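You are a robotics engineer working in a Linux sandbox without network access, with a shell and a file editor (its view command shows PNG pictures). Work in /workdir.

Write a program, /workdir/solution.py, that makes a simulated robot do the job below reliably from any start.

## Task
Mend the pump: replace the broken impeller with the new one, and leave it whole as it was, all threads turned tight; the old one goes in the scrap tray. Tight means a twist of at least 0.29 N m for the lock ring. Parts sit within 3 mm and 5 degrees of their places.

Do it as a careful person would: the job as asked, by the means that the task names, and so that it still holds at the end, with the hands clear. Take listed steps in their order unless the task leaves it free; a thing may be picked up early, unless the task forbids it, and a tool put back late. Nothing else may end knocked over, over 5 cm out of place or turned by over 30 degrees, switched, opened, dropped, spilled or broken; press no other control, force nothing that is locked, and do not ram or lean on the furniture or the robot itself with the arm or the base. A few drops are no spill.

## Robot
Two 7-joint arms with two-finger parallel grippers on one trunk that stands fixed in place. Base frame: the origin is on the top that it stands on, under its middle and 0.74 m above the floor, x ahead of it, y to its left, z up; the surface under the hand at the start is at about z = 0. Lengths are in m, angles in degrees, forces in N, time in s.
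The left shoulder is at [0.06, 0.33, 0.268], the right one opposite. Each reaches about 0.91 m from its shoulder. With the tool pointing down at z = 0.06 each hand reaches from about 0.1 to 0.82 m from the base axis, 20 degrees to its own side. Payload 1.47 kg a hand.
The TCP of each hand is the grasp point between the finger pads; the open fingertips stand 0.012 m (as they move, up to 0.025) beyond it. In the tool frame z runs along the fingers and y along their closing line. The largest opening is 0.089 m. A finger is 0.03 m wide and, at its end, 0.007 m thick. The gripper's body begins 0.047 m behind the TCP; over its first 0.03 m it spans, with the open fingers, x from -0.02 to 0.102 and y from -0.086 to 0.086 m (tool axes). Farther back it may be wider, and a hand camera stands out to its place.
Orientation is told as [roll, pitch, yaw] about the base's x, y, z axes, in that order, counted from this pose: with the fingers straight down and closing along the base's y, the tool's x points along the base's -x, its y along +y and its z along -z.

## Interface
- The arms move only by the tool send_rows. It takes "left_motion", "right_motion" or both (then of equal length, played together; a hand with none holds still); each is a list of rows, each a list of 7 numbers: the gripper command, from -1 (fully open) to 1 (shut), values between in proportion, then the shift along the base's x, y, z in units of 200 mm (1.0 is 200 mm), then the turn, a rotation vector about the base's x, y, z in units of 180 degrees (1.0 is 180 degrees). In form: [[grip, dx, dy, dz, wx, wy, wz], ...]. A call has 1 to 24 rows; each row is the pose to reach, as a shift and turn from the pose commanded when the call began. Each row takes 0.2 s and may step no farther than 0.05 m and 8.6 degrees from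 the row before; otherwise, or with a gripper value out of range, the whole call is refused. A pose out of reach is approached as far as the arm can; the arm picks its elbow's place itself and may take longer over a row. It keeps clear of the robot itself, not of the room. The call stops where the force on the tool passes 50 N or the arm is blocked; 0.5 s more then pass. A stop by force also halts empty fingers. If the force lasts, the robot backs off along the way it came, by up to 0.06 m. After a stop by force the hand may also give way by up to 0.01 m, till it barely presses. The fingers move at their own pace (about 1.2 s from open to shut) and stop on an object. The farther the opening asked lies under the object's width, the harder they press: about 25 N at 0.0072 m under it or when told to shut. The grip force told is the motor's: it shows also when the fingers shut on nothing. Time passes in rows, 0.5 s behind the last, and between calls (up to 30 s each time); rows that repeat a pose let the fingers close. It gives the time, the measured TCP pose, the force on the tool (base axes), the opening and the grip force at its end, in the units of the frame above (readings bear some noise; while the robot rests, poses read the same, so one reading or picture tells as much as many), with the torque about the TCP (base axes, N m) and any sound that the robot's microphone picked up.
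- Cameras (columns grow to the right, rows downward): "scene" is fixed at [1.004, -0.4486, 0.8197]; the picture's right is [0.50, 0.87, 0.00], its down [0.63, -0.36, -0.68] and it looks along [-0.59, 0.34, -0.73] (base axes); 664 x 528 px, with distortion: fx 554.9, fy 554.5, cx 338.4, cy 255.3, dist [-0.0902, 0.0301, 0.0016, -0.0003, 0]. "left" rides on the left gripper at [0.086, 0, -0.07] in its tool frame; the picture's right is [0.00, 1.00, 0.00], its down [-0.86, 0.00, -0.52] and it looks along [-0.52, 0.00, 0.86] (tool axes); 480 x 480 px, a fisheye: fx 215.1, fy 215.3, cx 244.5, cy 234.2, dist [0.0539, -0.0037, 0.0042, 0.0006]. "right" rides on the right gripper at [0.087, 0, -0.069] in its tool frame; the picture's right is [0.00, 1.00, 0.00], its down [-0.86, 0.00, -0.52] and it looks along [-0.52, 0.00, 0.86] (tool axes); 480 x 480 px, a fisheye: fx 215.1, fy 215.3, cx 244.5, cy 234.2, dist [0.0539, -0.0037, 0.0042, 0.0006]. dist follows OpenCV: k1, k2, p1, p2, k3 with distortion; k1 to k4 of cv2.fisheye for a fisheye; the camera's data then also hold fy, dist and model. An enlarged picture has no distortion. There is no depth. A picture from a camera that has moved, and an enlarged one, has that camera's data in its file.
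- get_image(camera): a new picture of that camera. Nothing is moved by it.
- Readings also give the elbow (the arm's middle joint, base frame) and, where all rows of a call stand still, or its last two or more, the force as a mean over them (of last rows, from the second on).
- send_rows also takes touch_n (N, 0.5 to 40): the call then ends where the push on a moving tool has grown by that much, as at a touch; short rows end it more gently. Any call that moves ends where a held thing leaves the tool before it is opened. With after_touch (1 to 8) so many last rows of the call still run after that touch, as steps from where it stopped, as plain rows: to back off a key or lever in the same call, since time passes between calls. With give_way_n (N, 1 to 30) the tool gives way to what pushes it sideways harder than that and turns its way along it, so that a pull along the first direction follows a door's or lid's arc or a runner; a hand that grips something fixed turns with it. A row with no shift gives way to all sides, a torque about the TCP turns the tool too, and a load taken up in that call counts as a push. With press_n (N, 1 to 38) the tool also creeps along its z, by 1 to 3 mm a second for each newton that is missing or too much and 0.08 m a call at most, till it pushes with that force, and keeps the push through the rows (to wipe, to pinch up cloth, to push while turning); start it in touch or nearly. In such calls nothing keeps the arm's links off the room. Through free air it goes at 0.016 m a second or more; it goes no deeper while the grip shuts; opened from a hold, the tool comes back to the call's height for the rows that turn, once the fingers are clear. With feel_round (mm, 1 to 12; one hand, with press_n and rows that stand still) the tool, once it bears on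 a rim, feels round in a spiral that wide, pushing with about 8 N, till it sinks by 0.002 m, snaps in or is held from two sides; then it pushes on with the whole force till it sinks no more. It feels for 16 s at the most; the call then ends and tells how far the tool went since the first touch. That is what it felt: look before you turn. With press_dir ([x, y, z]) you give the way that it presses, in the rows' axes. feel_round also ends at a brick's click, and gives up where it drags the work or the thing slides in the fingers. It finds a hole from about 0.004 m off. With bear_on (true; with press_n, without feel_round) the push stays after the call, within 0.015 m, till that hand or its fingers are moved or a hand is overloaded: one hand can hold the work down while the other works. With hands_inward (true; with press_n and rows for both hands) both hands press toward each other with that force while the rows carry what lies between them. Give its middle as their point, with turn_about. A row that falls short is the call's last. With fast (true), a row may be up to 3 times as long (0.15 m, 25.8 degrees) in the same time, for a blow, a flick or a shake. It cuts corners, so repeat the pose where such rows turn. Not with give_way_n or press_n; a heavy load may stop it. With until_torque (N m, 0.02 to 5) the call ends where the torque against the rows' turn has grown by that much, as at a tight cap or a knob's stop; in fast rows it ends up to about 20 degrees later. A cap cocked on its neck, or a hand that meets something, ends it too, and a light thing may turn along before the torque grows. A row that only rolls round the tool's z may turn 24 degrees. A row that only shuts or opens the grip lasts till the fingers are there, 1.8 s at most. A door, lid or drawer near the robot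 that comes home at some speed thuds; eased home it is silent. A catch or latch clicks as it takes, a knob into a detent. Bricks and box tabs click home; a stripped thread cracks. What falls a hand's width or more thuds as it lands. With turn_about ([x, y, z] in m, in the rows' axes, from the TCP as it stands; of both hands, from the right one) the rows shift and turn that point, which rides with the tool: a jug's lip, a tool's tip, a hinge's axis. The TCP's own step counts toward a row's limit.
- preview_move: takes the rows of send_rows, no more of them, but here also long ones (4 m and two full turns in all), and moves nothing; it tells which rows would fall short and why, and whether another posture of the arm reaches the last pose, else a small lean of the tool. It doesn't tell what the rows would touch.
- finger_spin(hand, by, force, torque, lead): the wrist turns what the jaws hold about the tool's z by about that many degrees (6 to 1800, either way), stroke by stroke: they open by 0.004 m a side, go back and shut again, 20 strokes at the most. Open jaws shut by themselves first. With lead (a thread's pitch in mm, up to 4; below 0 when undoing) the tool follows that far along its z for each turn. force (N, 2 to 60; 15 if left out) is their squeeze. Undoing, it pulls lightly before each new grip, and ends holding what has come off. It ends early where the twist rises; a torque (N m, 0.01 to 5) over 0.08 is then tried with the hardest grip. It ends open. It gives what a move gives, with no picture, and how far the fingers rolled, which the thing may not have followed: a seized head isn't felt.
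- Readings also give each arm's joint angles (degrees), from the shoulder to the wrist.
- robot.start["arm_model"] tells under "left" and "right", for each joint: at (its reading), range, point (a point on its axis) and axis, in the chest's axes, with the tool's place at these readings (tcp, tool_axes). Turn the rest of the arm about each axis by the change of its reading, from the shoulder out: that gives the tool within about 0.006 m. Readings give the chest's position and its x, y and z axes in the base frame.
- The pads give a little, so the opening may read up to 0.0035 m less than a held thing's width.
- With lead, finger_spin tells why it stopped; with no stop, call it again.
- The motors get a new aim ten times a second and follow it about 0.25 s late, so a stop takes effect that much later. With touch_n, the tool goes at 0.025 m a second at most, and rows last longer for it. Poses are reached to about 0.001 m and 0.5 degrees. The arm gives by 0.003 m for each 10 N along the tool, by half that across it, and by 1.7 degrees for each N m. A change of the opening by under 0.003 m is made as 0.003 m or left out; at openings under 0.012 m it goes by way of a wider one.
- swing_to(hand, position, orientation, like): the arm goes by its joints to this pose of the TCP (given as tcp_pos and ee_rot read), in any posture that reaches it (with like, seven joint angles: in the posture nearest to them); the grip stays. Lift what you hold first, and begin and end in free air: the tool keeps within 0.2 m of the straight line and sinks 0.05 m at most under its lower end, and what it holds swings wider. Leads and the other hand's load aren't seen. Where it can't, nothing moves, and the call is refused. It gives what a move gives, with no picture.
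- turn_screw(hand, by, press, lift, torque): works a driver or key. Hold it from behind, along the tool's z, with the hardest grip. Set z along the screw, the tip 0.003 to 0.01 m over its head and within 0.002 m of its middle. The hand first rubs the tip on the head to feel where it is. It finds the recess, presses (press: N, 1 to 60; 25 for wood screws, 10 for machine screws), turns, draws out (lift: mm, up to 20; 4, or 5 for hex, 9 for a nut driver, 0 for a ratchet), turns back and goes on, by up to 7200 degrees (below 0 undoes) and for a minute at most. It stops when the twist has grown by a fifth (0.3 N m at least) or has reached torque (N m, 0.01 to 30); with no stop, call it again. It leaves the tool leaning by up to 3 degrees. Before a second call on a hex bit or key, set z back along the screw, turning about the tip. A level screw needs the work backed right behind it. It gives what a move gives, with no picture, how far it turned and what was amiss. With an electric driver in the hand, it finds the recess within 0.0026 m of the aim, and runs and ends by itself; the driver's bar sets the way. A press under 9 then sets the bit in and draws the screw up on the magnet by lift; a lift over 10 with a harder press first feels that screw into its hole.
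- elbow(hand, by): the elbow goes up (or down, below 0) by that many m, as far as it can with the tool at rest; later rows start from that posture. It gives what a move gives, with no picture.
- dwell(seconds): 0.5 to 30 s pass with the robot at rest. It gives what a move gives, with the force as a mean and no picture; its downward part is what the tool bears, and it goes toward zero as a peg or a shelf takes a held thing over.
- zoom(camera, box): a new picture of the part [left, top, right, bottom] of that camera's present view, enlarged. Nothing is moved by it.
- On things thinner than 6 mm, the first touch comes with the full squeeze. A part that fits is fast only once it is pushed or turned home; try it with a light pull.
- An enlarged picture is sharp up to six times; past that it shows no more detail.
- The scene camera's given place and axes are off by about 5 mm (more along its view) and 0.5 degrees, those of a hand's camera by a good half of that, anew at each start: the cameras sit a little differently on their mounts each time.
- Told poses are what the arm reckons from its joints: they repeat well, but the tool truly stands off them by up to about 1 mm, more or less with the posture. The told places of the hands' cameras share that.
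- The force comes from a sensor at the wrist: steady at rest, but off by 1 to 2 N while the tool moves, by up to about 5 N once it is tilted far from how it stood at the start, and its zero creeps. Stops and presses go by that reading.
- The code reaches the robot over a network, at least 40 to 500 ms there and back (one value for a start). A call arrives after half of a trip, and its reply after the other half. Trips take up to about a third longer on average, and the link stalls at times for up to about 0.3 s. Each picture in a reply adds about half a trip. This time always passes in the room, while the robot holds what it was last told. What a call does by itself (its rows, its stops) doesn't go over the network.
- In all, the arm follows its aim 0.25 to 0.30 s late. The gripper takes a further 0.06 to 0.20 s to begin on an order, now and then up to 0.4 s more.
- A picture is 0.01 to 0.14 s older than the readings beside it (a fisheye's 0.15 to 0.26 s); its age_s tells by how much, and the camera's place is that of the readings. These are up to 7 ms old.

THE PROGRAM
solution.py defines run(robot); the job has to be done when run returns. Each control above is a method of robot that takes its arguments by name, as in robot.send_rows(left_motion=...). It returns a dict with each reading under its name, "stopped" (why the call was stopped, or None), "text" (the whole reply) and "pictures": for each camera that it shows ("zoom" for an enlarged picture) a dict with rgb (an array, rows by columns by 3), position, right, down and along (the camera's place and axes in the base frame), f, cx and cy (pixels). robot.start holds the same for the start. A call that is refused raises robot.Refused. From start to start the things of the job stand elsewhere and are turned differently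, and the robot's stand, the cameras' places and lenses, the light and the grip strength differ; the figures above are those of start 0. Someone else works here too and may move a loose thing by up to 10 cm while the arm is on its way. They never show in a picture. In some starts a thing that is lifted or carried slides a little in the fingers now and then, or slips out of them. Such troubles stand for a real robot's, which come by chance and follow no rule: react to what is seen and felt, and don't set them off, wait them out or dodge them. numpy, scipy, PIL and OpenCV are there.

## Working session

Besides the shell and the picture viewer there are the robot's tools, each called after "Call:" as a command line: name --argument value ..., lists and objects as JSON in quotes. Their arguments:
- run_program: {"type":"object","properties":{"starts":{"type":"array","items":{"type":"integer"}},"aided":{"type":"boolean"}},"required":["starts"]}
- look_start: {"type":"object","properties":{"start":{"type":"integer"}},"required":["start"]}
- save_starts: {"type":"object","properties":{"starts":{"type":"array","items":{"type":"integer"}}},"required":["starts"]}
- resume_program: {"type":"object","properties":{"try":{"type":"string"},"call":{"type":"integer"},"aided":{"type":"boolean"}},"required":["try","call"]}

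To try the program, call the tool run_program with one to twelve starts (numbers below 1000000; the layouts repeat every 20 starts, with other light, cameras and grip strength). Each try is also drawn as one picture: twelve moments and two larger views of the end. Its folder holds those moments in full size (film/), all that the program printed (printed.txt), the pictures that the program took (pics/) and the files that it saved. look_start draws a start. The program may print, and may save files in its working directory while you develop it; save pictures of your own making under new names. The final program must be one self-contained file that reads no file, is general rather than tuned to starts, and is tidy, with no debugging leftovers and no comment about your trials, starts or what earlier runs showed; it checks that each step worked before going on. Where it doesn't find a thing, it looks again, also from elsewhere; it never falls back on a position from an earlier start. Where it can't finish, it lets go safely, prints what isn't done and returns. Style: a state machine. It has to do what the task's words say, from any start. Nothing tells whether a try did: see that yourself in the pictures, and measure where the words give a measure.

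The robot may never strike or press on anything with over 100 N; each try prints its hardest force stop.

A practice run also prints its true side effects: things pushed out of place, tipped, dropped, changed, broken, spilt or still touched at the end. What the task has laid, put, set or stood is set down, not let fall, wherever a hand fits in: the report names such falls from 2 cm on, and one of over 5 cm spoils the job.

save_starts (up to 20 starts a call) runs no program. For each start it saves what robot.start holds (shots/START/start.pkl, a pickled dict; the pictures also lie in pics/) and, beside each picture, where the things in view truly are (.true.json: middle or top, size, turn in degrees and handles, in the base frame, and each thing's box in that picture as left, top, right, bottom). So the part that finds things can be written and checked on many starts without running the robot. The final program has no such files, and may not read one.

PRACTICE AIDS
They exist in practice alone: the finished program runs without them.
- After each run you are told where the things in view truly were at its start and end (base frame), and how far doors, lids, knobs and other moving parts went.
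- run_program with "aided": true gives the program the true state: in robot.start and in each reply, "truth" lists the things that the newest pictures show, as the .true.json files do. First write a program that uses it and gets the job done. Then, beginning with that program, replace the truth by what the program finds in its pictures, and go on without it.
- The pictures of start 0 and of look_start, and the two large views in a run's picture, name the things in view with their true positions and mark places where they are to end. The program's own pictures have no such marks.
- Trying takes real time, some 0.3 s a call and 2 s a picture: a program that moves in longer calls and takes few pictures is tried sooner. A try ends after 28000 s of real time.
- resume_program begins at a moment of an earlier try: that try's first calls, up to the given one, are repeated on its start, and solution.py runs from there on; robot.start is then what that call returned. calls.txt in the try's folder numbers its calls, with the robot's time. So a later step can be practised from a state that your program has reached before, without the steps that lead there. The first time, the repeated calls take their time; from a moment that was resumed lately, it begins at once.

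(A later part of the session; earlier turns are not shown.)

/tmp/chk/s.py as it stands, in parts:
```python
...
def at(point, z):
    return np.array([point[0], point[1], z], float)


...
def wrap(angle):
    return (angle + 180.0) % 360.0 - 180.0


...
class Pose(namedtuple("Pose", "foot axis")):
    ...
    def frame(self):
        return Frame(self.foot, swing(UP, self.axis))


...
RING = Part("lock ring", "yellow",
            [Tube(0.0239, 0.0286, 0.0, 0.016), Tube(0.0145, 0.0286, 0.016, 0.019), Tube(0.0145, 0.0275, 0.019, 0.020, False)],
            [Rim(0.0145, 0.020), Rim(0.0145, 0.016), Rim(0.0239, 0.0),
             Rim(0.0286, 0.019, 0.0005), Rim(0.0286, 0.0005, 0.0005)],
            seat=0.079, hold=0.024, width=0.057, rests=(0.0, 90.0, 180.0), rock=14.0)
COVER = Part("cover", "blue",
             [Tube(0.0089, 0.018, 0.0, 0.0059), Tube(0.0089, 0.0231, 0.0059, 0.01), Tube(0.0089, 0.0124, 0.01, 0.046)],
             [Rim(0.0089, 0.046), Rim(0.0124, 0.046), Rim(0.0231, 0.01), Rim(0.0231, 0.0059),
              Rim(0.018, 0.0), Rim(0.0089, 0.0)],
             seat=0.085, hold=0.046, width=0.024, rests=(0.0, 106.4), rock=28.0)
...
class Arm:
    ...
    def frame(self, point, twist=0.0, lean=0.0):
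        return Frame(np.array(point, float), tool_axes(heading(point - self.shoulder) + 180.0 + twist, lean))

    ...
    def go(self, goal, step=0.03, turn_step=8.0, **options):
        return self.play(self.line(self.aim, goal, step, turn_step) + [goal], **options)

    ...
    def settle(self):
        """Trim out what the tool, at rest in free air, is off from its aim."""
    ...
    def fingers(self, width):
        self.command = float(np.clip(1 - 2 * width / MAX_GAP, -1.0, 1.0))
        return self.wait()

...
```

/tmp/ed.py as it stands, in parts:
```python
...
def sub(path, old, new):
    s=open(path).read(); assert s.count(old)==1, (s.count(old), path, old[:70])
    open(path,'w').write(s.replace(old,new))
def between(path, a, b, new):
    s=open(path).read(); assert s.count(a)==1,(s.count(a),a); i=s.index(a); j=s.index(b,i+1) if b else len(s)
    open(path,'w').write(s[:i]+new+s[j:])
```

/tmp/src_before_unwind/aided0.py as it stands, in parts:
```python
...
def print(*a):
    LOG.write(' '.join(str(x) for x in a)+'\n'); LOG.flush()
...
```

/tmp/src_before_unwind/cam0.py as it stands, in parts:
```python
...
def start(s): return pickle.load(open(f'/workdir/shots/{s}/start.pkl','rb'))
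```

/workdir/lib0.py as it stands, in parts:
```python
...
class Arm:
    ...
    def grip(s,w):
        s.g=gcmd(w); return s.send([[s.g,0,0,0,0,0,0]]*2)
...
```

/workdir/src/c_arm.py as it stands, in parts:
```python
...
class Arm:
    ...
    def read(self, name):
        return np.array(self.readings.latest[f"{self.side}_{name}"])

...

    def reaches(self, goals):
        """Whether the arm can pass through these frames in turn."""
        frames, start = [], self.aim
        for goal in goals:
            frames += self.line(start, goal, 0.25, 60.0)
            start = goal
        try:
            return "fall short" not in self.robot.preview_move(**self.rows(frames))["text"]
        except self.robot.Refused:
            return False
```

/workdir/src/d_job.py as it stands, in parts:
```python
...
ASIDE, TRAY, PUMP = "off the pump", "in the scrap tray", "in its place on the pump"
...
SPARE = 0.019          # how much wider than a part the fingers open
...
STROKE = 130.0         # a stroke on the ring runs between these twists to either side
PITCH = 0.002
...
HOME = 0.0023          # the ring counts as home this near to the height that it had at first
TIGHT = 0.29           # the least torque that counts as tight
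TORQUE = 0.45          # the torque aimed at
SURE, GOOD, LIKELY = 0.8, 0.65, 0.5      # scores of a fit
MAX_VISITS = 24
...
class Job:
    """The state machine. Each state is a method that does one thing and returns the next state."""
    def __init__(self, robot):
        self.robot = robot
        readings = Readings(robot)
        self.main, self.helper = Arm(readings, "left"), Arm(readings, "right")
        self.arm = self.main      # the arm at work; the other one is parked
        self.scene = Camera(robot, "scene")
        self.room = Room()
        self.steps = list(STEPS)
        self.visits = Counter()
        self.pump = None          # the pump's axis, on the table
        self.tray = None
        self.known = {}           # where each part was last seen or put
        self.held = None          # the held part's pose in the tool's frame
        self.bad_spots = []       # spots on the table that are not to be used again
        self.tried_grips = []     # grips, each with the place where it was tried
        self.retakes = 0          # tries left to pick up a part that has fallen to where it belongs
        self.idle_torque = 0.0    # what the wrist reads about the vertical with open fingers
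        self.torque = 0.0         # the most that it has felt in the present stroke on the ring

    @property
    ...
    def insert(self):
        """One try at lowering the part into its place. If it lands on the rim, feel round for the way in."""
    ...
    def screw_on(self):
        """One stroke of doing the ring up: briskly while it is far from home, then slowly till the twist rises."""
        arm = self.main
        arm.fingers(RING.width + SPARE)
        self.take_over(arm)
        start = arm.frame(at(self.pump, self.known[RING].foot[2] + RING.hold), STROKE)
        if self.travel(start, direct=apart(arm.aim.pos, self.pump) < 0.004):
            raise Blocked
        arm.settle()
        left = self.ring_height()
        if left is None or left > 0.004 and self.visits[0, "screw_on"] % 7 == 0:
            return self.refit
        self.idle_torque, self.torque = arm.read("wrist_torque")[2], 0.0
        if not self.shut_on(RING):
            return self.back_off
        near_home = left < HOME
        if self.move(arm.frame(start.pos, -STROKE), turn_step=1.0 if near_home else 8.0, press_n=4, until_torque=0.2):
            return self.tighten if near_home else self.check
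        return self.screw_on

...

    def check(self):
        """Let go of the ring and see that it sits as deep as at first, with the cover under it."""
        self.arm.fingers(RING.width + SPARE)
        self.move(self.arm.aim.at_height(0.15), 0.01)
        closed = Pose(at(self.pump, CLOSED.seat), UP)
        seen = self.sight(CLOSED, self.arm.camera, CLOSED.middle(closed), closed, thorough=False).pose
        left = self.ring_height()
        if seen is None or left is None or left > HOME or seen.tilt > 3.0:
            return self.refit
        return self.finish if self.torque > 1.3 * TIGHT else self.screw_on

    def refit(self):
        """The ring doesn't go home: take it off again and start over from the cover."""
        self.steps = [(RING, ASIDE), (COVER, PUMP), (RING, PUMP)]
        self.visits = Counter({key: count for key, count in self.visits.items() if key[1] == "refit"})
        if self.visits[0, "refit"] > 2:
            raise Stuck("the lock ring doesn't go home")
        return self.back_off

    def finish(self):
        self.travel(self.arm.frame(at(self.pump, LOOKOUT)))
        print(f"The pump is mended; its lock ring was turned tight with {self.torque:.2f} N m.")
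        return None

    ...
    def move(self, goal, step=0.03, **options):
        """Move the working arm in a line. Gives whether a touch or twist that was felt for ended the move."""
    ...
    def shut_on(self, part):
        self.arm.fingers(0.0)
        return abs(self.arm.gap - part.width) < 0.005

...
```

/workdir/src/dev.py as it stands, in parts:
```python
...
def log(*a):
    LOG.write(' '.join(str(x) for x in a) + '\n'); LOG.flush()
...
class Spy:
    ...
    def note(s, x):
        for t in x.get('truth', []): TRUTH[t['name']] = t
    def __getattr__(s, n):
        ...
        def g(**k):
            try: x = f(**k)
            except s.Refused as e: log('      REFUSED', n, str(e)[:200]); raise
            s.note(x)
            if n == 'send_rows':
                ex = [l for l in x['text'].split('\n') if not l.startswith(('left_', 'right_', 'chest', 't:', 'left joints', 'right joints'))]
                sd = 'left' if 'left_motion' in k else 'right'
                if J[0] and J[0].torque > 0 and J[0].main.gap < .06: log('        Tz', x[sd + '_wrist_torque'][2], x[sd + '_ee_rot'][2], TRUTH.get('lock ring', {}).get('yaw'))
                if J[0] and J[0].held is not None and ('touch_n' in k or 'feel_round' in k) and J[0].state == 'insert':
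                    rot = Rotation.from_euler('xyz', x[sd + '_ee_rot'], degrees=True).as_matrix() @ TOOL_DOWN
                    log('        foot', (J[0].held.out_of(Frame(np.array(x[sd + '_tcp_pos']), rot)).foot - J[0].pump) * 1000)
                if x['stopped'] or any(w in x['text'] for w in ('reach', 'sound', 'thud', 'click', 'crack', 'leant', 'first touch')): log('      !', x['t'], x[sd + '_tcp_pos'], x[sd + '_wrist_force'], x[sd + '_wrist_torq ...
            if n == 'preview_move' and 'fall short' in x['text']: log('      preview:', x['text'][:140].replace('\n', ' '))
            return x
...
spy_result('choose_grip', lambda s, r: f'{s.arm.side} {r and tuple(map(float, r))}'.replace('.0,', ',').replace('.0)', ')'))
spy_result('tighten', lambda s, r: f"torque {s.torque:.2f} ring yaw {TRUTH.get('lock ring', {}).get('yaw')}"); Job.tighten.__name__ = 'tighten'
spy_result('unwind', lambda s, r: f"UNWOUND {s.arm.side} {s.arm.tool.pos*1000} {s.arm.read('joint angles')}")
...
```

Call:
resume_program --try "035_start22" --call 530 --aided true

```text
start 22: the program ran to its end; ended at 927 s after 101 calls; force stops 0; side effects: none; picture: runs/041_start22/film.png
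truly, at the start (base frame, m): new impeller middle [0.153, -0.068, 0.035], turned 30.0 degrees; pump cover middle [0.275, 0.05, 0.108], turned -90.0 degrees; lock ring middle [0.275, 0.05, 0.089], turned -90.0 degrees; broken impeller middle [0.275, 0.05, 0.075], turned -90.0 degrees; pump scrap top [0.275, 0.32, 0.004], turned -90.0 degrees; leaflet middle [0.607, 0.079, 0.133], turned -101.0 degrees; scrap tray middle [0.275, 0.32, 0.015], turned -90.0 degrees
truly, at the end (base frame, m): pump cover middle [0.274, 0.05, 0.108], turned -85.0 degrees; lock ring middle [0.275, 0.05, 0.089], turned -16.0 degrees; broken impeller middle [0.274, 0.318, 0.02], turned 127.0 degrees; pump scrap top [0.275, 0.32, 0.004], turned -90.0 degrees; impeller holder middle [0.147, -0.135, 0.009], turned -119.0 degrees; scrap tray middle [0.275, 0.32, 0.015], turned -90.0 degrees; leaflet middle [0.607, 0.079, 0.133], turned -101.0 degrees
[-7.0]
0.35 ['t: 752.5', 'left_tcp_pos: [0.2759, 0.0497, 0.1029]', 'left_ee_rot: [0.0, -0.1, -179.3]', 'fingers rolled: 1.0', 'strokes: 2', 'stopped: the twist at the wrist rose to the torque asked for'] [-15.0]
0.35 ['t: 772.4', 'left_tcp_pos: [0.2753, 0.05, 0.1034]', 'left_ee_rot: [0.0, 0.5, -175.0]', 'fingers rolled: 1.0', 'strokes: 2', 'stopped: the twist at the wrist rose to the torque asked for'] [-15.0]
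0.5 ['t: 789.4', 'left_tcp_pos: [0.2752, 0.0498, 0.1033]', 'left_ee_rot: [0.1, 0.2, 180.0]', 'fingers rolled: 0.0', 'strokes: 2', 'stopped: the twist at the wrist rose to the torque asked for'] [-15.0]
0.7 ['t: 809.1', 'left_tcp_pos: [0.275, 0.0497, 0.1033]', 'left_ee_rot: [0.1, 0.0, 179.9]', 'fingers rolled: 0.0', 'strokes: 2', 'stopped: the twist at the wrist rose to the torque asked for'] [-15.0]
0.9 ['t: 829.5', 'left_tcp_pos: [0.2749, 0.0497, 0.1039]', 'left_ee_rot: [0.1, -0.1, 178.9]', 'fingers rolled: 0.0', 'strokes: 2', 'stopped: the twist at the wrist rose to the torque asked for'] [-15.0]
1.1 ['t: 851.5', 'left_tcp_pos: [0.2757, 0.0498, 0.1033]', 'left_ee_rot: [0.1, 0.1, 177.5]', 'fingers rolled: 29.0', 'strokes: 2', 'stopped: the twist at the wrist rose to the torque asked for'] [-15.0]
1.3 ['t: 865.8', 'left_tcp_pos: [0.2745, 0.0497, 0.1037]', 'left_ee_rot: [-0.2, -0.1, 147.5]', 'fingers rolled: 40.0', 'strokes: 1'] [-15.0]
1.6 ['t: 880.6', 'left_tcp_pos: [0.2747, 0.0499, 0.103]', 'left_ee_rot: [0.0, -0.2, 146.9]', 'fingers rolled: 40.0', 'strokes: 1'] [-15.0]
2.0 ['t: 894.1', 'left_tcp_pos: [0.2746, 0.0499, 0.1041]', 'left_ee_rot: [0.0, -0.2, 147.4]', 'fingers rolled: 40.0', 'strokes: 1'] [-15.0]
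2.5 ['t: 908.1', 'left_tcp_pos: [0.2757, 0.0491, 0.1034]', 'left_ee_rot: [-0.1, 0.2, 147.0]', 'fingers rolled: 40.0', 'strokes: 1'] [-16.0]
3.0 ['t: 922.3', 'left_tcp_pos: [0.2743, 0.0501, 0.104]', 'left_ee_rot: [0.1, 0.1, 147.0]', 'fingers rolled: 40.0', 'strokes: 1'] [-16.0]
```

Call:
resume_program --try "035_start22" --call 60 --aided true

```text
start 22: the program ran to its end; ended at 268 s after 97 calls; force stops 0; side effects: none; picture: runs/042_start22/film.png
truly, at the start (base frame, m): new impeller middle [0.153, -0.068, 0.035], turned 30.0 degrees; pump cover middle [0.275, 0.05, 0.108], turned -90.0 degrees; lock ring middle [0.275, 0.05, 0.089], turned -90.0 degrees; broken impeller middle [0.275, 0.05, 0.075], turned -90.0 degrees; pump scrap top [0.275, 0.32, 0.004], turned -90.0 degrees; leaflet middle [0.607, 0.079, 0.133], turned -101.0 degrees; scrap tray middle [0.275, 0.32, 0.015], turned -90.0 degrees
truly, at the end (base frame, m): new impeller middle [0.153, -0.068, 0.035], turned 30.0 degrees; pump cover middle [0.275, 0.05, 0.108], turned -90.0 degrees; lock ring middle [0.275, 0.05, 0.089], turned -104.0 degrees; pump scrap top [0.275, 0.32, 0.004], turned -90.0 degrees; impeller holder middle [0.147, -0.135, 0.009], turned -119.0 degrees; scrap tray middle [0.275, 0.32, 0.015], turned -90.0 degrees; leaflet middle [0.607, 0.079, 0.133], turned -101.0 degrees
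[-90.0]
0.35 ['t: 101.7', 'left_tcp_pos: [0.2747, 0.0497, 0.1039]', 'left_ee_rot: [-0.1, 0.1, -173.8]', 'fingers rolled: 0.0', 'strokes: 2', 'stopped: the twist at the wrist rose to the torque asked for'] [-100.0]
0.35 ['t: 121.7', 'left_tcp_pos: [0.2735, 0.0498, 0.1035]', 'left_ee_rot: [0.0, -0.2, -174.0]', 'fingers rolled: 1.0', 'strokes: 2', 'stopped: the twist at the wrist rose to the torque asked for'] [-100.0]
0.5 ['t: 141.8', 'left_tcp_pos: [0.2735, 0.0497, 0.103]', 'left_ee_rot: [-0.3, 0.3, -176.1]', 'fingers rolled: 1.0', 'strokes: 2', 'stopped: the twist at the wrist rose to the torque asked for'] [-101.0]
0.7 ['t: 162.0', 'left_tcp_pos: [0.2744, 0.0497, 0.1033]', 'left_ee_rot: [-0.1, 0.0, -177.1]', 'fingers rolled: 1.0', 'strokes: 2', 'stopped: the twist at the wrist rose to the torque asked for'] [-103.0]
0.9 ['t: 176.8', 'left_tcp_pos: [0.2746, 0.0498, 0.1033]', 'left_ee_rot: [-0.1, -0.2, 179.6]', 'fingers rolled: 0.0', 'strokes: 2', 'stopped: the twist at the wrist rose to the torque asked for'] [-103.0]
1.1 ['t: 199.0', 'left_tcp_pos: [0.274, 0.0504, 0.1045]', 'left_ee_rot: [-0.1, -0.1, 148.0]', 'fingers rolled: 40.0', 'strokes: 2'] [-104.0]
1.3 ['t: 209.3', 'left_tcp_pos: [0.2744, 0.0496, 0.1039]', 'left_ee_rot: [-0.1, 0.2, 147.3]', 'fingers rolled: 40.0', 'strokes: 1'] [-104.0]
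1.6 ['t: 223.7', 'left_tcp_pos: [0.2744, 0.0502, 0.1036]', 'left_ee_rot: [-0.2, -0.2, 147.4]', 'fingers rolled: 40.0', 'strokes: 1'] [-104.0]
2.0 ['t: 238.2', 'left_tcp_pos: [0.2741, 0.0491, 0.1037]', 'left_ee_rot: [0.0, 0.0, 147.1]', 'fingers rolled: 40.0', 'strokes: 1'] [-104.0]
2.5 ['t: 250.2', 'left_tcp_pos: [0.275, 0.0497, 0.1035]', 'left_ee_rot: [-0.2, 0.2, 147.3]', 'fingers rolled: 40.0', 'strokes: 1'] [-104.0]
3.0 ['t: 264.1', 'left_tcp_pos: [0.2748, 0.0496, 0.1033]', 'left_ee_rot: [0.1, -0.5, 147.4]', 'fingers rolled: 40.0', 'strokes: 1'] [-104.0]
```

```bash
cd /workdir && cat runs/041_start22/printed.txt; echo; cat runs/042_start22/printed.txt
```

```text
[-7.0]
0.35 ['t: 752.5', 'left_tcp_pos: [0.2759, 0.0497, 0.1029]', 'left_ee_rot: [0.0, -0.1, -179.3]', 'fingers rolled: 1.0', 'strokes: 2', 'stopped: the twist at the wrist rose to the torque asked for'] [-15.0]
0.35 ['t: 772.4', 'left_tcp_pos: [0.2753, 0.05, 0.1034]', 'left_ee_rot: [0.0, 0.5, -175.0]', 'fingers rolled: 1.0', 'strokes: 2', 'stopped: the twist at the wrist rose to the torque asked for'] [-15.0]
0.5 ['t: 789.4', 'left_tcp_pos: [0.2752, 0.0498, 0.1033]', 'left_ee_rot: [0.1, 0.2, 180.0]', 'fingers rolled: 0.0', 'strokes: 2', 'stopped: the twist at the wrist rose to the torque asked for'] [-15.0]
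0.7 ['t: 809.1', 'left_tcp_pos: [0.275, 0.0497, 0.1033]', 'left_ee_rot: [0.1, 0.0, 179.9]', 'fingers rolled: 0.0', 'strokes: 2', 'stopped: the twist at the wrist rose to the torque asked for'] [-15.0]
0.9 ['t: 829.5', 'left_tcp_pos: [0.2749, 0.0497, 0.1039]', 'left_ee_rot: [0.1, -0.1, 178.9]', 'fingers rolled: 0.0', 'strokes: 2', 'stopped: the twist at the wrist rose to the torque asked for'] [-15.0]
1.1 ['t: 851.5', 'left_tcp_pos: [0.2757, 0.0498, 0.1033]', 'left_ee_rot: [0.1, 0.1, 177.5]', 'fingers rolled: 29.0', 'strokes: 2', 'stopped: the twist at the wrist rose to the torque asked for'] [-15.0]
1.3 ['t: 865.8', 'left_tcp_pos: [0.2745, 0.0497, 0.1037]', 'left_ee_rot: [-0.2, -0.1, 147.5]', 'fingers rolled: 40.0', 'strokes: 1'] [-15.0]
1.6 ['t: 880.6', 'left_tcp_pos: [0.2747, 0.0499, 0.103]', 'left_ee_rot: [0.0, -0.2, 146.9]', 'fingers rolled: 40.0', 'strokes: 1'] [-15.0]
2.0 ['t: 894.1', 'left_tcp_pos: [0.2746, 0.0499, 0.1041]', 'left_ee_rot: [0.0, -0.2, 147.4]', 'fingers rolled: 40.0', 'strokes: 1'] [-15.0]
2.5 ['t: 908.1', 'left_tcp_pos: [0.2757, 0.0491, 0.1034]', 'left_ee_rot: [-0.1, 0.2, 147.0]', 'fingers rolled: 40.0', 'strokes: 1'] [-16.0]
3.0 ['t: 922.3', 'left_tcp_pos: [0.2743, 0.0501, 0.104]', 'left_ee_rot: [0.1, 0.1, 147.0]', 'fingers rolled: 40.0', 'strokes: 1'] [-16.0]

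[-90.0]
0.35 ['t: 101.7', 'left_tcp_pos: [0.2747, 0.0497, 0.1039]', 'left_ee_rot: [-0.1, 0.1, -173.8]', 'fingers rolled: 0.0', 'strokes: 2', 'stopped: the twist at the wrist rose to the torque asked for'] [-100.0]
0.35 ['t: 121.7', 'left_tcp_pos: [0.2735, 0.0498, 0.1035]', 'left_ee_rot: [0.0, -0.2, -174.0]', 'fingers rolled: 1.0', 'strokes: 2', 'stopped: the twist at the wrist rose to the torque asked for'] [-100.0]
0.5 ['t: 141.8', 'left_tcp_pos: [0.2735, 0.0497, 0.103]', 'left_ee_rot: [-0.3, 0.3, -176.1]', 'fingers rolled: 1.0', 'strokes: 2', 'stopped: the twist at the wrist rose to the torque asked for'] [-101.0]
0.7 ['t: 162.0', 'left_tcp_pos: [0.2744, 0.0497, 0.1033]', 'left_ee_rot: [-0.1, 0.0, -177.1]', 'fingers rolled: 1.0', 'strokes: 2', 'stopped: the twist at the wrist rose to the torque asked for'] [-103.0]
0.9 ['t: 176.8', 'left_tcp_pos: [0.2746, 0.0498, 0.1033]', 'left_ee_rot: [-0.1, -0.2, 179.6]', 'fingers rolled: 0.0', 'strokes: 2', 'stopped: the twist at the wrist rose to the torque asked for'] [-103.0]
1.1 ['t: 199.0', 'left_tcp_pos: [0.274, 0.0504, 0.1045]', 'left_ee_rot: [-0.1, -0.1, 148.0]', 'fingers rolled: 40.0', 'strokes: 2'] [-104.0]
1.3 ['t: 209.3', 'left_tcp_pos: [0.2744, 0.0496, 0.1039]', 'left_ee_rot: [-0.1, 0.2, 147.3]', 'fingers rolled: 40.0', 'strokes: 1'] [-104.0]
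1.6 ['t: 223.7', 'left_tcp_pos: [0.2744, 0.0502, 0.1036]', 'left_ee_rot: [-0.2, -0.2, 147.4]', 'fingers rolled: 40.0', 'strokes: 1'] [-104.0]
2.0 ['t: 238.2', 'left_tcp_pos: [0.2741, 0.0491, 0.1037]', 'left_ee_rot: [0.0, 0.0, 147.1]', 'fingers rolled: 40.0', 'strokes: 1'] [-104.0]
2.5 ['t: 250.2', 'left_tcp_pos: [0.275, 0.0497, 0.1035]', 'left_ee_rot: [-0.2, 0.2, 147.3]', 'fingers rolled: 40.0', 'strokes: 1'] [-104.0]
3.0 ['t: 264.1', 'left_tcp_pos: [0.2748, 0.0496, 0.1033]', 'left_ee_rot: [0.1, -0.5, 147.4]', 'fingers rolled: 40.0', 'strokes: 1'] [-104.0]
```

```bash
cd /workdir && cp -r src /tmp/src_before_spin && cat > /tmp/e1.py <<'E'
import sys; sys.path.insert(0,'/tmp')
from ed import *
sub(C, '''    def reaches(self, goals):''', '''    def spin(self, angle, torque, pitch):
        """Screw in what is between the fingers, stroke by stroke. Gives whether that ended at the torque."""
        reply = self.readings.latest = self.robot.finger_spin(hand=self.side, by=angle, force=25, torque=torque,
                                                              lead=1000 * pitch)
        self.aim = self.tool
        return "rose to the torque" in reply["text"]

    def reaches(self, goals):''')
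sub(D, '''TIGHT = 0.29           # the least torque that counts as tight
TORQUE = 0.45          # the torque aimed at
''', '''TORQUE = 0.45          # well over the 0.29 that counts as tight
''')
sub(D, '''        self.idle_torque = 0.0    # what the wrist reads about the vertical with open fingers
        self.torque = 0.0         # the most that it has felt in the present stroke on the ring
''', '''        self.is_tight = False     # whether the ring has withstood the torque
''')
sub(D, '''"""One stroke of doing the ring up: briskly while it is far from home, then slowly till the twist rises."""''',
 '''"""Look how far the ring has to go, and do it up by one long stroke unless it is nearly home."""''')
between(D, '''        self.idle_torque, self.torque = arm.read''', '''    def check(self):''', '''        if left < HOME:
            return self.tighten
        if not self.shut_on(RING):
            return self.back_off
        if self.move(arm.frame(start.pos, -STROKE), press_n=4, until_torque=0.2):
            return self.check
        return self.screw_on

    def tighten(self):
        """Spin the ring on till the wrist feels the torque, then see that it withstands it in a fresh grip."""
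        self.is_tight = all(self.arm.spin(angle, TORQUE, PITCH) for angle in (540.0, 40.0))
        return self.check

''')
sub(D, "return self.finish if self.torque > 1.3 * TIGHT else self.screw_on", "return self.finish if self.is_tight else self.screw_on")
sub(D, '''        self.steps = [(RING, ASIDE), (COVER, PUMP), (RING, PUMP)]
''', '''        self.steps, self.is_tight = [(RING, ASIDE), (COVER, PUMP), (RING, PUMP)], False
''')
sub(D, '''print(f"The pump is mended; its lock ring was turned tight with {self.torque:.2f} N m.")''', '''print(f"The pump is mended; its lock ring was turned tight with {TORQUE} N m.")''')
sub('/workdir/src/dev.py', '''                if J[0] and J[0].torque > 0 and J[0].main.gap < .06: log('        Tz', x[sd + '_wrist_torque'][2], x[sd + '_ee_rot'][2], TRUTH.get('lock ring', {}).get('yaw'))
''', '')
sub('/workdir/src/dev.py', '''            if n == 'preview_move' ''', '''            if n == 'finger_spin':
                sd = k['hand']; y = s.r.get_image(camera=sd); s.note(y)
                log('      spin', k, x['t'], x['stopped'], x[sd + '_tcp_pos'], x[sd + '_ee_rot'], x[sd + '_joint angles'], [l for l in x['text'].split('\\n') if not l.startswith(('left', 'right', 'chest', 't:'))], 'yaw', TRUTH.get('lock ring', {}).get('yaw'))
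            if n == 'preview_move' ''')
sub('/workdir/src/dev.py', '''f"torque {s.torque:.2f} ring yaw''', '''f"tight {s.is_tight} ring yaw''')
E
cat /tmp/ed.py; python3 /tmp/e1.py; sed -n '/def screw_on/,/def refit/p' src/d_job.py
cat > /tmp/hook_far.py <<'E'


_finish = Job.finish
def finish(self):
    arm = self.arm
    arm.go(arm.frame(at(self.pump, 0.1035), 60), 0.005); arm.settle()
    y0 = TRUTH['lock ring']['yaw']
    for i in range(2): arm.spin(40, 3.0, PITCH)
    print('FAR END is', wrap(y0 - TRUTH['lock ring']['yaw']), 'degrees on')
    arm.fingers(RING.width + SPARE)
    return _finish(self)
Job.finish = finish
E
./build.sh dev /tmp/hook_far.py
```

```text
A,B,C,D=[f'/workdir/src/{n}.py' for n in ('a_base','b_vision','c_arm','d_job')]
def sub(path, old, new):
    s=open(path).read(); assert s.count(old)==1, (s.count(old), path, old[:70])
    open(path,'w').write(s.replace(old,new))
def between(path, a, b, new):
    s=open(path).read(); assert s.count(a)==1,(s.count(a),a); i=s.index(a); j=s.index(b,i+1) if b else len(s)
    open(path,'w').write(s[:i]+new+s[j:])
    def screw_on(self):
        """Look how far the ring has to go, and do it up by one long stroke unless it is nearly home."""
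        arm = self.main
        arm.fingers(RING.width + SPARE)
        self.take_over(arm)
        start = arm.frame(at(self.pump, self.known[RING].foot[2] + RING.hold), STROKE)
        if self.travel(start, direct=apart(arm.aim.pos, self.pump) < 0.004):
            raise Blocked
        arm.settle()
        left = self.ring_height()
        if left is None or left > 0.004 and self.visits[0, "screw_on"] % 7 == 0:
            return self.refit
        if left < HOME:
            return self.tighten
        if not self.shut_on(RING):
            return self.back_off
        if self.move(arm.frame(start.pos, -STROKE), press_n=4, until_torque=0.2):
            return self.check
        return self.screw_on

    def tighten(self):
        """Spin the ring on till the wrist feels the torque, then see that it withstands it in a fresh grip."""
        self.is_tight = all(self.arm.spin(angle, TORQUE, PITCH) for angle in (540.0, 40.0))
        return self.check

    def check(self):
        """Let go of the ring and see that it sits as deep as at first, with the cover under it."""
        self.arm.fingers(RING.width + SPARE)
        self.move(self.arm.aim.at_height(0.15), 0.01)
        closed = Pose(at(self.pump, CLOSED.seat), UP)
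        seen = self.sight(CLOSED, self.arm.camera, CLOSED.middle(closed), closed, thorough=False).pose
        left = self.ring_height()
        if seen is None or left is None or left > HOME or seen.tilt > 3.0:
            return self.refit
        return self.finish if self.is_tight else self.screw_on

    def refit(self):
1677 s.py
```

Call:
run_program --starts '[40,41,43,47]' --aided true

```text
start 40: the program ran to its end; ended at 833 s after 541 calls; force stops 0; side effects: none; picture: runs/043_start40/film.png
truly, at the start (base frame, m): new impeller middle [0.673, -0.264, 0.035], turned -25.0 degrees; pump cover middle [0.55, -0.075, 0.108], turned 0.0 degrees; lock ring middle [0.55, -0.075, 0.089], turned 0.0 degrees; pump scrap top [0.28, -0.075, 0.004], turned 0.0 degrees; leaflet middle [0.534, 0.17, 0.133], turned 4.0 degrees; scrap tray middle [0.28, -0.075, 0.015], turned 0.0 degrees
truly, at the end (base frame, m): new impeller middle [0.55, -0.075, 0.075], turned -114.0 degrees; pump cover middle [0.55, -0.075, 0.108], turned 4.0 degrees; lock ring middle [0.55, -0.075, 0.089], turned 90.0 degrees; broken impeller middle [0.293, -0.074, 0.039], turned -99.0 degrees; pump scrap top [0.28, -0.075, 0.004], turned 0.0 degrees; leaflet middle [0.534, 0.17, 0.133], turned 4.0 degrees; impeller holder middle [0.623, -0.222, 0.009], turned -14.0 degrees; scrap tray middle [0.28, -0.075, 0.015], turned 0.0 degrees
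FAR END is 1.0 degrees on
The pump is mended; its lock ring was turned tight with 0.45 N m.
{'grasp': 8, 'set_down': 3, 'insert': 4, 'screw_on': 4, 'recover': 1, 'back_off': 1} MB 212 cpu 38

start 41: the program ran to its end; ended at 703 s after 474 calls; force stops 0; side effects: none; picture: runs/043_start41/film.png
truly, at the start (base frame, m): new impeller middle [0.38, -0.03, 0.035], turned 90.0 degrees; pump cover middle [0.45, 0.075, 0.108], turned -180.0 degrees; lock ring middle [0.45, 0.075, 0.089], turned -180.0 degrees; pump scrap top [0.72, 0.075, 0.004], turned -180.0 degrees; leaflet middle [0.59, -0.211, 0.133], turned 173.0 degrees; impeller holder middle [0.26, 0.11, 0.009], turned -180.0 degrees
truly, at the end (base frame, m): pump cover middle [0.45, 0.075, 0.108], turned 179.0 degrees; lock ring middle [0.45, 0.075, 0.089], turned 164.0 degrees; broken impeller middle [0.715, 0.07, 0.039], turned 102.0 degrees; pump scrap top [0.72, 0.075, 0.004], turned -180.0 degrees; impeller holder middle [0.26, 0.11, 0.009], turned -180.0 degrees; leaflet middle [0.59, -0.211, 0.133], turned 173.0 degrees; scrap tray middle [0.72, 0.075, 0.015], turned -180.0 degrees
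FAR END is 0.0 degrees on
The pump is mended; its lock ring was turned tight with 0.45 N m.
{'grasp': 6, 'set_down': 2, 'insert': 3, 'screw_on': 4} MB 210 cpu 14

start 43: the program ran to its end; ended at 706 s after 448 calls; force stops 0; side effects: none; picture: runs/043_start43/film.png
truly, at the start (base frame, m): new impeller middle [0.34, 0.059, 0.035], turned 92.0 degrees; pump cover middle [0.275, 0.15, 0.108], turned -90.0 degrees; lock ring middle [0.275, 0.15, 0.089], turned -90.0 degrees; pump scrap top [0.275, 0.42, 0.004], turned -90.0 degrees; scrap tray middle [0.275, 0.42, 0.015], turned -90.0 degrees; leaflet middle [0.54, 0.147, 0.133], turned -75.0 degrees; impeller holder middle [0.24, -0.04, 0.009], turned -90.0 degrees
truly, at the end (base frame, m): pump cover middle [0.275, 0.15, 0.108], turned -93.0 degrees; lock ring middle [0.275, 0.15, 0.089], turned -6.0 degrees; broken impeller middle [0.277, 0.409, 0.039], turned 0.0 degrees; pump scrap top [0.275, 0.42, 0.004], turned -90.0 degrees; leaflet middle [0.54, 0.147, 0.133], turned -75.0 degrees; impeller holder middle [0.24, -0.04, 0.009], turned -90.0 degrees; scrap tray middle [0.275, 0.42, 0.015], turned -90.0 degrees
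FAR END is 4.0 degrees on
The pump is mended; its lock ring was turned tight with 0.45 N m.
{'grasp': 6, 'set_down': 2, 'insert': 3, 'screw_on': 4} MB 211 cpu 14

start 47: the program ran to its end; ended at 691 s after 466 calls; force stops 0; side effects: none; picture: runs/043_start47/film.png
truly, at the start (base frame, m): new impeller middle [0.486, 0.115, 0.039], turned 131.0 degrees; pump cover middle [0.55, 0.075, 0.108], turned 180.0 degrees; lock ring middle [0.55, 0.075, 0.089], turned 180.0 degrees; pump scrap top [0.82, 0.075, 0.004], turned 180.0 degrees; impeller holder middle [0.36, 0.11, 0.009], turned 180.0 degrees; leaflet middle [0.667, -0.222, 0.133], turned -175.0 degrees
truly, at the end (base frame, m): pump cover middle [0.55, 0.075, 0.108], turned 176.0 degrees; lock ring middle [0.55, 0.075, 0.089], turned -39.0 degrees; broken impeller middle [0.818, 0.077, 0.039], turned -81.0 degrees; pump scrap top [0.82, 0.075, 0.004], turned 180.0 degrees; impeller holder middle [0.36, 0.11, 0.009], turned 180.0 degrees; leaflet middle [0.667, -0.222, 0.133], turned -175.0 degrees; scrap tray middle [0.82, 0.075, 0.015], turned 180.0 degrees
FAR END is 0.0 degrees on
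The pump is mended; its lock ring was turned tight with 0.45 N m.
{'grasp': 6, 'set_down': 2, 'insert': 3, 'screw_on': 4} MB 219 cpu 14
```

```bash
cd /workdir; for r in runs/043_*; do echo == $r; grep -E "TIGHTEN|spin|CHECK|ring_height" $r/log.txt | tail -12 | cut -c1-330; done; python3 brief.py 043_start40
```

```text
== runs/043_start40
    ring_height 6.16
    ring_height 4.5
    ring_height 3.13
    ring_height 1.76
 764.6 TIGHTEN [0] right tcp [550.8 -75.9 105.7] tw 130 gap 0.0756 j [-3, 28, 34, 106, -20, 52, -117] ey -0.31
      spin {'hand': 'right', 'by': 540.0, 'force': 25, 'torque': 0.45, 'lead': 2.0} 783.5 the twist at the wrist rose to the torque asked for [0.5506, -0.0746, 0.104] [0.0, -0.3, 90.6] [33.4, 23.9, -6.7, 106.8, 3.9, 49.3, 114.2] ['fingers rolled: 260.0', 'strokes: 3', 'stopped: the twist at the wrist rose to the torque asked for
      spin {'hand': 'right', 'by': 40.0, 'force': 25, 'torque': 0.45, 'lead': 2.0} 796.5 the twist at the wrist rose to the torque asked for [0.5506, -0.0743, 0.104] [0.1, -0.5, 88.5] [33.6, 24.0, -6.9, 106.8, 4.3, 49.3, 115.9] ['fingers rolled: 0.0', 'strokes: 2', 'stopped: the twist at the wrist rose to the torque asked for'] 
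 796.5 CHECK [0] right tcp [550.6 -74.3 104. ] tw -119 gap 0.072 j [34, 24, -7, 107, 4, 49, 116] ey -0.24
    ring_height -0.54
      spin {'hand': 'right', 'by': 40, 'force': 25, 'torque': 3.0, 'lead': 2.0} 820.1 None [0.5504, -0.0759, 0.1038] [-0.1, 0.2, -132.6] [15.6, 24.2, 13.0, 107.1, -6.8, 49.3, -15.5] ['fingers rolled: 40.0', 'strokes: 1'] yaw 91.0
      spin {'hand': 'right', 'by': 40, 'force': 25, 'torque': 3.0, 'lead': 2.0} 826.7 None [0.5513, -0.0762, 0.1038] [-0.1, 0.3, -172.9] [21.5, 23.8, 6.4, 107.1, -3.4, 49.0, 22.5] ['fingers rolled: 40.0', 'strokes: 1'] yaw 90.0
== runs/043_start41
    ring_height 5.74
    ring_height 4.49
    ring_height 2.93
    ring_height 1.51
 628.4 TIGHTEN [0] left tcp [449.6  75.6 106.6] tw 130 gap 0.076 j [26, 9, 7, 128, -2, 43, 132] ey 0.28
      spin {'hand': 'left', 'by': 540.0, 'force': 25, 'torque': 0.45, 'lead': 2.0} 656.2 the twist at the wrist rose to the torque asked for [0.4502, 0.0745, 0.1054] [-0.1, 0.5, 151.4] [16.6, 9.5, 16.9, 127.9, -4.2, 42.6, 7.7] ['fingers rolled: 293.0', 'strokes: 4', 'stopped: the twist at the wrist rose to the torque asked for']
      spin {'hand': 'left', 'by': 40.0, 'force': 25, 'torque': 0.45, 'lead': 2.0} 669.2 the twist at the wrist rose to the torque asked for [0.4503, 0.0746, 0.1052] [-0.1, 0.4, 149.2] [16.5, 9.5, 17.0, 127.9, -4.2, 42.7, 5.6] ['fingers rolled: 0.0', 'strokes: 2', 'stopped: the twist at the wrist rose to the torque asked for'] ya
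 669.2 CHECK [0] left tcp [450.3  74.6 105.2] tw 2 gap 0.0703 j [16, 10, 17, 128, -4, 43, 6] ey 0.29
    ring_height -0.17
      spin {'hand': 'left', 'by': 40, 'force': 25, 'torque': 3.0, 'lead': 2.0} 690.2 None [0.4505, 0.0747, 0.1054] [0.0, -0.2, 167.0] [16.5, 9.9, 16.9, 127.2, -4.0, 43.6, 23.1] ['fingers rolled: 40.0', 'strokes: 1'] yaw 164.0
      spin {'hand': 'left', 'by': 40, 'force': 25, 'torque': 3.0, 'lead': 2.0} 696.8 None [0.4503, 0.0744, 0.1056] [0.2, 0.1, 127.1] [12.9, 9.9, 20.6, 127.4, -4.8, 43.4, -16.3] ['fingers rolled: 40.0', 'strokes: 1'] yaw 164.0
== runs/043_start43
    ring_height 6.06
    ring_height 4.78
    ring_height 3.07
    ring_height 1.45
 635.5 TIGHTEN [0] left tcp [276.2 150.3 106.4] tw 130 gap 0.076 j [5, -32, 38, 163, 26, 46, 110] ey 0.31
      spin {'hand': 'left', 'by': 540.0, 'force': 25, 'torque': 0.45, 'lead': 2.0} 654.3 the twist at the wrist rose to the torque asked for [0.2749, 0.1494, 0.105] [0.1, -0.1, 23.6] [49.3, -26.6, -10.2, 164.1, -7.0, 42.4, -111.0] ['fingers rolled: 261.0', 'strokes: 3', 'stopped: the twist at the wrist rose to the torque asked f
      spin {'hand': 'left', 'by': 40.0, 'force': 25, 'torque': 0.45, 'lead': 2.0} 667.7 the twist at the wrist rose to the torque asked for [0.2751, 0.1495, 0.1047] [0.2, -0.1, 20.9] [49.7, -26.4, -10.7, 164.0, -7.3, 42.4, -113.6] ['fingers rolled: 1.0', 'strokes: 2', 'stopped: the twist at the wrist rose to the torque asked for
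 667.7 CHECK [0] left tcp [275.1 149.5 104.7] tw -119 gap 0.0725 j [50, -26, -11, 164, -7, 42, -114] ey 0.40
    ring_height -0.21
      spin {'hand': 'left', 'by': 40, 'force': 25, 'torque': 3.0, 'lead': 2.0} 692.4 None [0.2757, 0.1494, 0.1044] [0.0, 0.1, 160.2] [23.2, -27.2, 18.6, 163.9, 12.4, 42.6, 11.0] ['fingers rolled: 40.0', 'strokes: 1'] yaw -6.0
      spin {'hand': 'left', 'by': 40, 'force': 25, 'torque': 3.0, 'lead': 2.0} 699.1 None [0.2767, 0.1486, 0.1044] [0.1, 0.2, 120.0] [30.4, -26.1, 10.5, 163.9, 7.2, 41.9, -25.5] ['fingers rolled: 40.0', 'strokes: 1'] yaw -6.0
== runs/043_start47
    ring_height 5.61
    ring_height 4.29
    ring_height 2.9
    ring_height 1.35
 622.4 TIGHTEN [0] left tcp [551.3  75.  105.9] tw 130 gap 0.0757 j [49, 26, -24, 106, 14, 51, 121] ey 0.21
      spin {'hand': 'left', 'by': 540.0, 'force': 25, 'torque': 0.45, 'lead': 2.0} 641.5 the twist at the wrist rose to the torque asked for [0.5501, 0.0749, 0.1042] [0.2, 0.0, 36.0] [10.1, 25.1, 19.5, 106.5, -10.8, 50.4, -109.2] ['fingers rolled: 261.0', 'strokes: 3', 'stopped: the twist at the wrist rose to the torque asked fo
      spin {'hand': 'left', 'by': 40.0, 'force': 25, 'torque': 0.45, 'lead': 2.0} 654.1 the twist at the wrist rose to the torque asked for [0.55, 0.0748, 0.1037] [0.2, -0.2, 36.4] [10.0, 25.1, 19.6, 106.6, -11.0, 50.1, -108.6] ['fingers rolled: 0.0', 'strokes: 2', 'stopped: the twist at the wrist rose to the torque asked for'] 
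 654.1 CHECK [0] left tcp [550.   74.8 103.7] tw -116 gap 0.0705 j [10, 25, 20, 107, -11, 50, -109] ey 0.28
    ring_height -0.36
      spin {'hand': 'left', 'by': 40, 'force': 25, 'torque': 3.0, 'lead': 2.0} 678.4 None [0.5512, 0.0741, 0.1041] [-0.4, -0.1, 172.6] [26.5, 24.1, 1.3, 106.3, -1.1, 49.8, 21.0] ['fingers rolled: 40.0', 'strokes: 1'] yaw -39.0
      spin {'hand': 'left', 'by': 40, 'force': 25, 'torque': 3.0, 'lead': 2.0} 684.8 None [0.5506, 0.0737, 0.1045] [-0.2, 0.0, 132.5] [20.4, 24.1, 8.1, 106.6, -4.6, 49.6, -16.8] ['fingers rolled: 40.0', 'strokes: 1'] yaw -39.0
== 043_start40
 survey measure_pump UNWIND take_stock
   75 [6] #10 lock sc0.96 [552, -76, 87] t1/0 e3: r(0,0,0,0,0) set_down
  227 [5] #14 cover sc0.87 [554, -76, 110] t0/0 e4: r(0,0,0,0,0) set_down
  283 [4] #18 broken sc0.96 [552, -76, 75] t0/0 e2: r(0,60,0,0,0) scrap
  343 [3] #22 new sc0.93 [675, -265, 35] t0/0 e2: r(0,-30,0,0,0) insert SLIP
  409 [3] #29 new sc0.89 [517, -134, 19] t77/77 e5: r(1,0,-50,0,0) set_down
  463 [3] #34 new sc0.79 [391, -300, 34] t0/0 e2: r(0,0,0,0,0) insert
  539 [2] #40 cover sc0.85 [512, -291, 25] t0/0 e4: r(0,0,0,0,0) insert feel
  628 [1] #46 lock sc0.89 [442, -193, 5] t1/0 e6: r(0,-30,0,0,0) insert tighten check finish
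```

View /workdir/runs/043_start41/film.png

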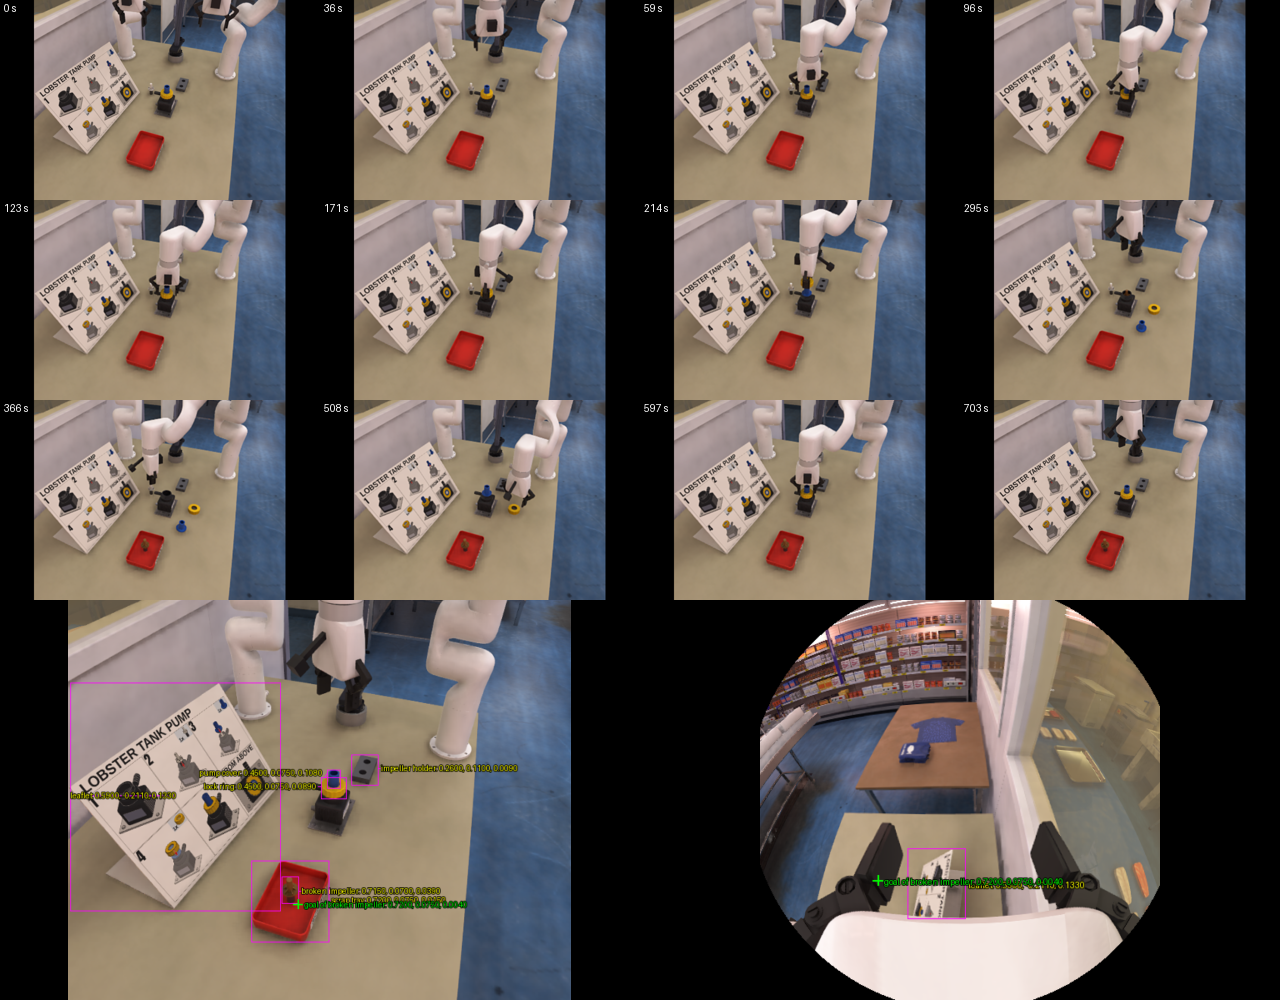

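```bash
cd /workdir && ./build.sh && awk 'length>120{print FILENAME": "FNR": "length": "$0}' src/a_base.py src/b_vision.py src/c_arm.py src/d_job.py; python3 -m pyflakes solution.py 2>&1 | head; python3 - <<'E'
import ast,re,collections
s=open('/workdir/solution.py').read()
t=ast.parse(s)
names=[n.name for n in ast.walk(t) if isinstance(n,(ast.FunctionDef,ast.ClassDef))]
names+=[x.id for n in t.body if isinstance(n,ast.Assign) for tt in n.targets for x in ast.walk(tt) if isinstance(x,ast.Name)]
names+=[x.attr for x in ast.walk(t) if isinstance(x,ast.Attribute) and isinstance(x.ctx,ast.Store)]
for n in sorted(set(names)):
    c=len(re.findall(r'\b'+n+r'\b',s))
    if c<2: print('unused',n)
for f in ast.walk(t):
    if isinstance(f,ast.FunctionDef):
        st={x.id for x in ast.walk(f) if isinstance(x,ast.Name) and isinstance(x.ctx,ast.Store)}|{a.arg for a in f.args.args}
        ld={x.id for x in ast.walk(f) if isinstance(x,ast.Name) and isinstance(x.ctx,ast.Load)}
        u=st-ld-{'_','self','cls'}
        if u: print(f.name,u)
E
```

```text
1574 s.py
src/a_base.py: 167: 126:             [Tube(0.0239, 0.0286, 0.0, 0.016), Tube(0.0145, 0.0286, 0.016, 0.019), Tube(0.0145, 0.0275, 0.019, 0.020, False)],
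src/c_arm.py: 33: 121:     """One arm. Its twist is the tool's yaw, counted from the pose with the camera on the side away from the shoulder."""
src/c_arm.py: 82: 122:         sweep = self.twist_of(goal) - twist + wrap(heading(goal.pos - self.shoulder) - heading(start.pos - self.shoulder))
src/c_arm.py: 94: 121:             [float(v) for v in (self.command, *((f.pos - self.aim.pos) / 0.2), *(turn_of(f.rot @ self.aim.rot.T) / 180))]
src/d_job.py: 551: 124:         goal = goal.moved(way * max(0.0, floor + 0.002 - lowest_fingertip(goal, gap if grip.roll else part.width)) / way[2])
src/d_job.py: 557: 123:         if for_tray and self.tray is None and not any(self.look_round(camera) and self.tray for camera in self.lookouts()):
src/d_job.py: 569: 124:                 costs = [cost + 20 * (not grip.across and grip.lean not in suited) for cost, (grip, _) in zip(costs, grips)]
src/d_job.py: 626: 121:         merit -= 0.4 * np.maximum(0.2 - grid[..., 0], 0.0) + 0.4 * np.maximum(-self.arm.sense * grid[..., 1] - 0.08, 0.0)
src/d_job.py: 675: 122:         plan += [(centre, twist) for twist in (0, 110, -110)] + [(point, twist) for point in around for twist in (0, 110)]
python3.13: No module named pyflakes
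```

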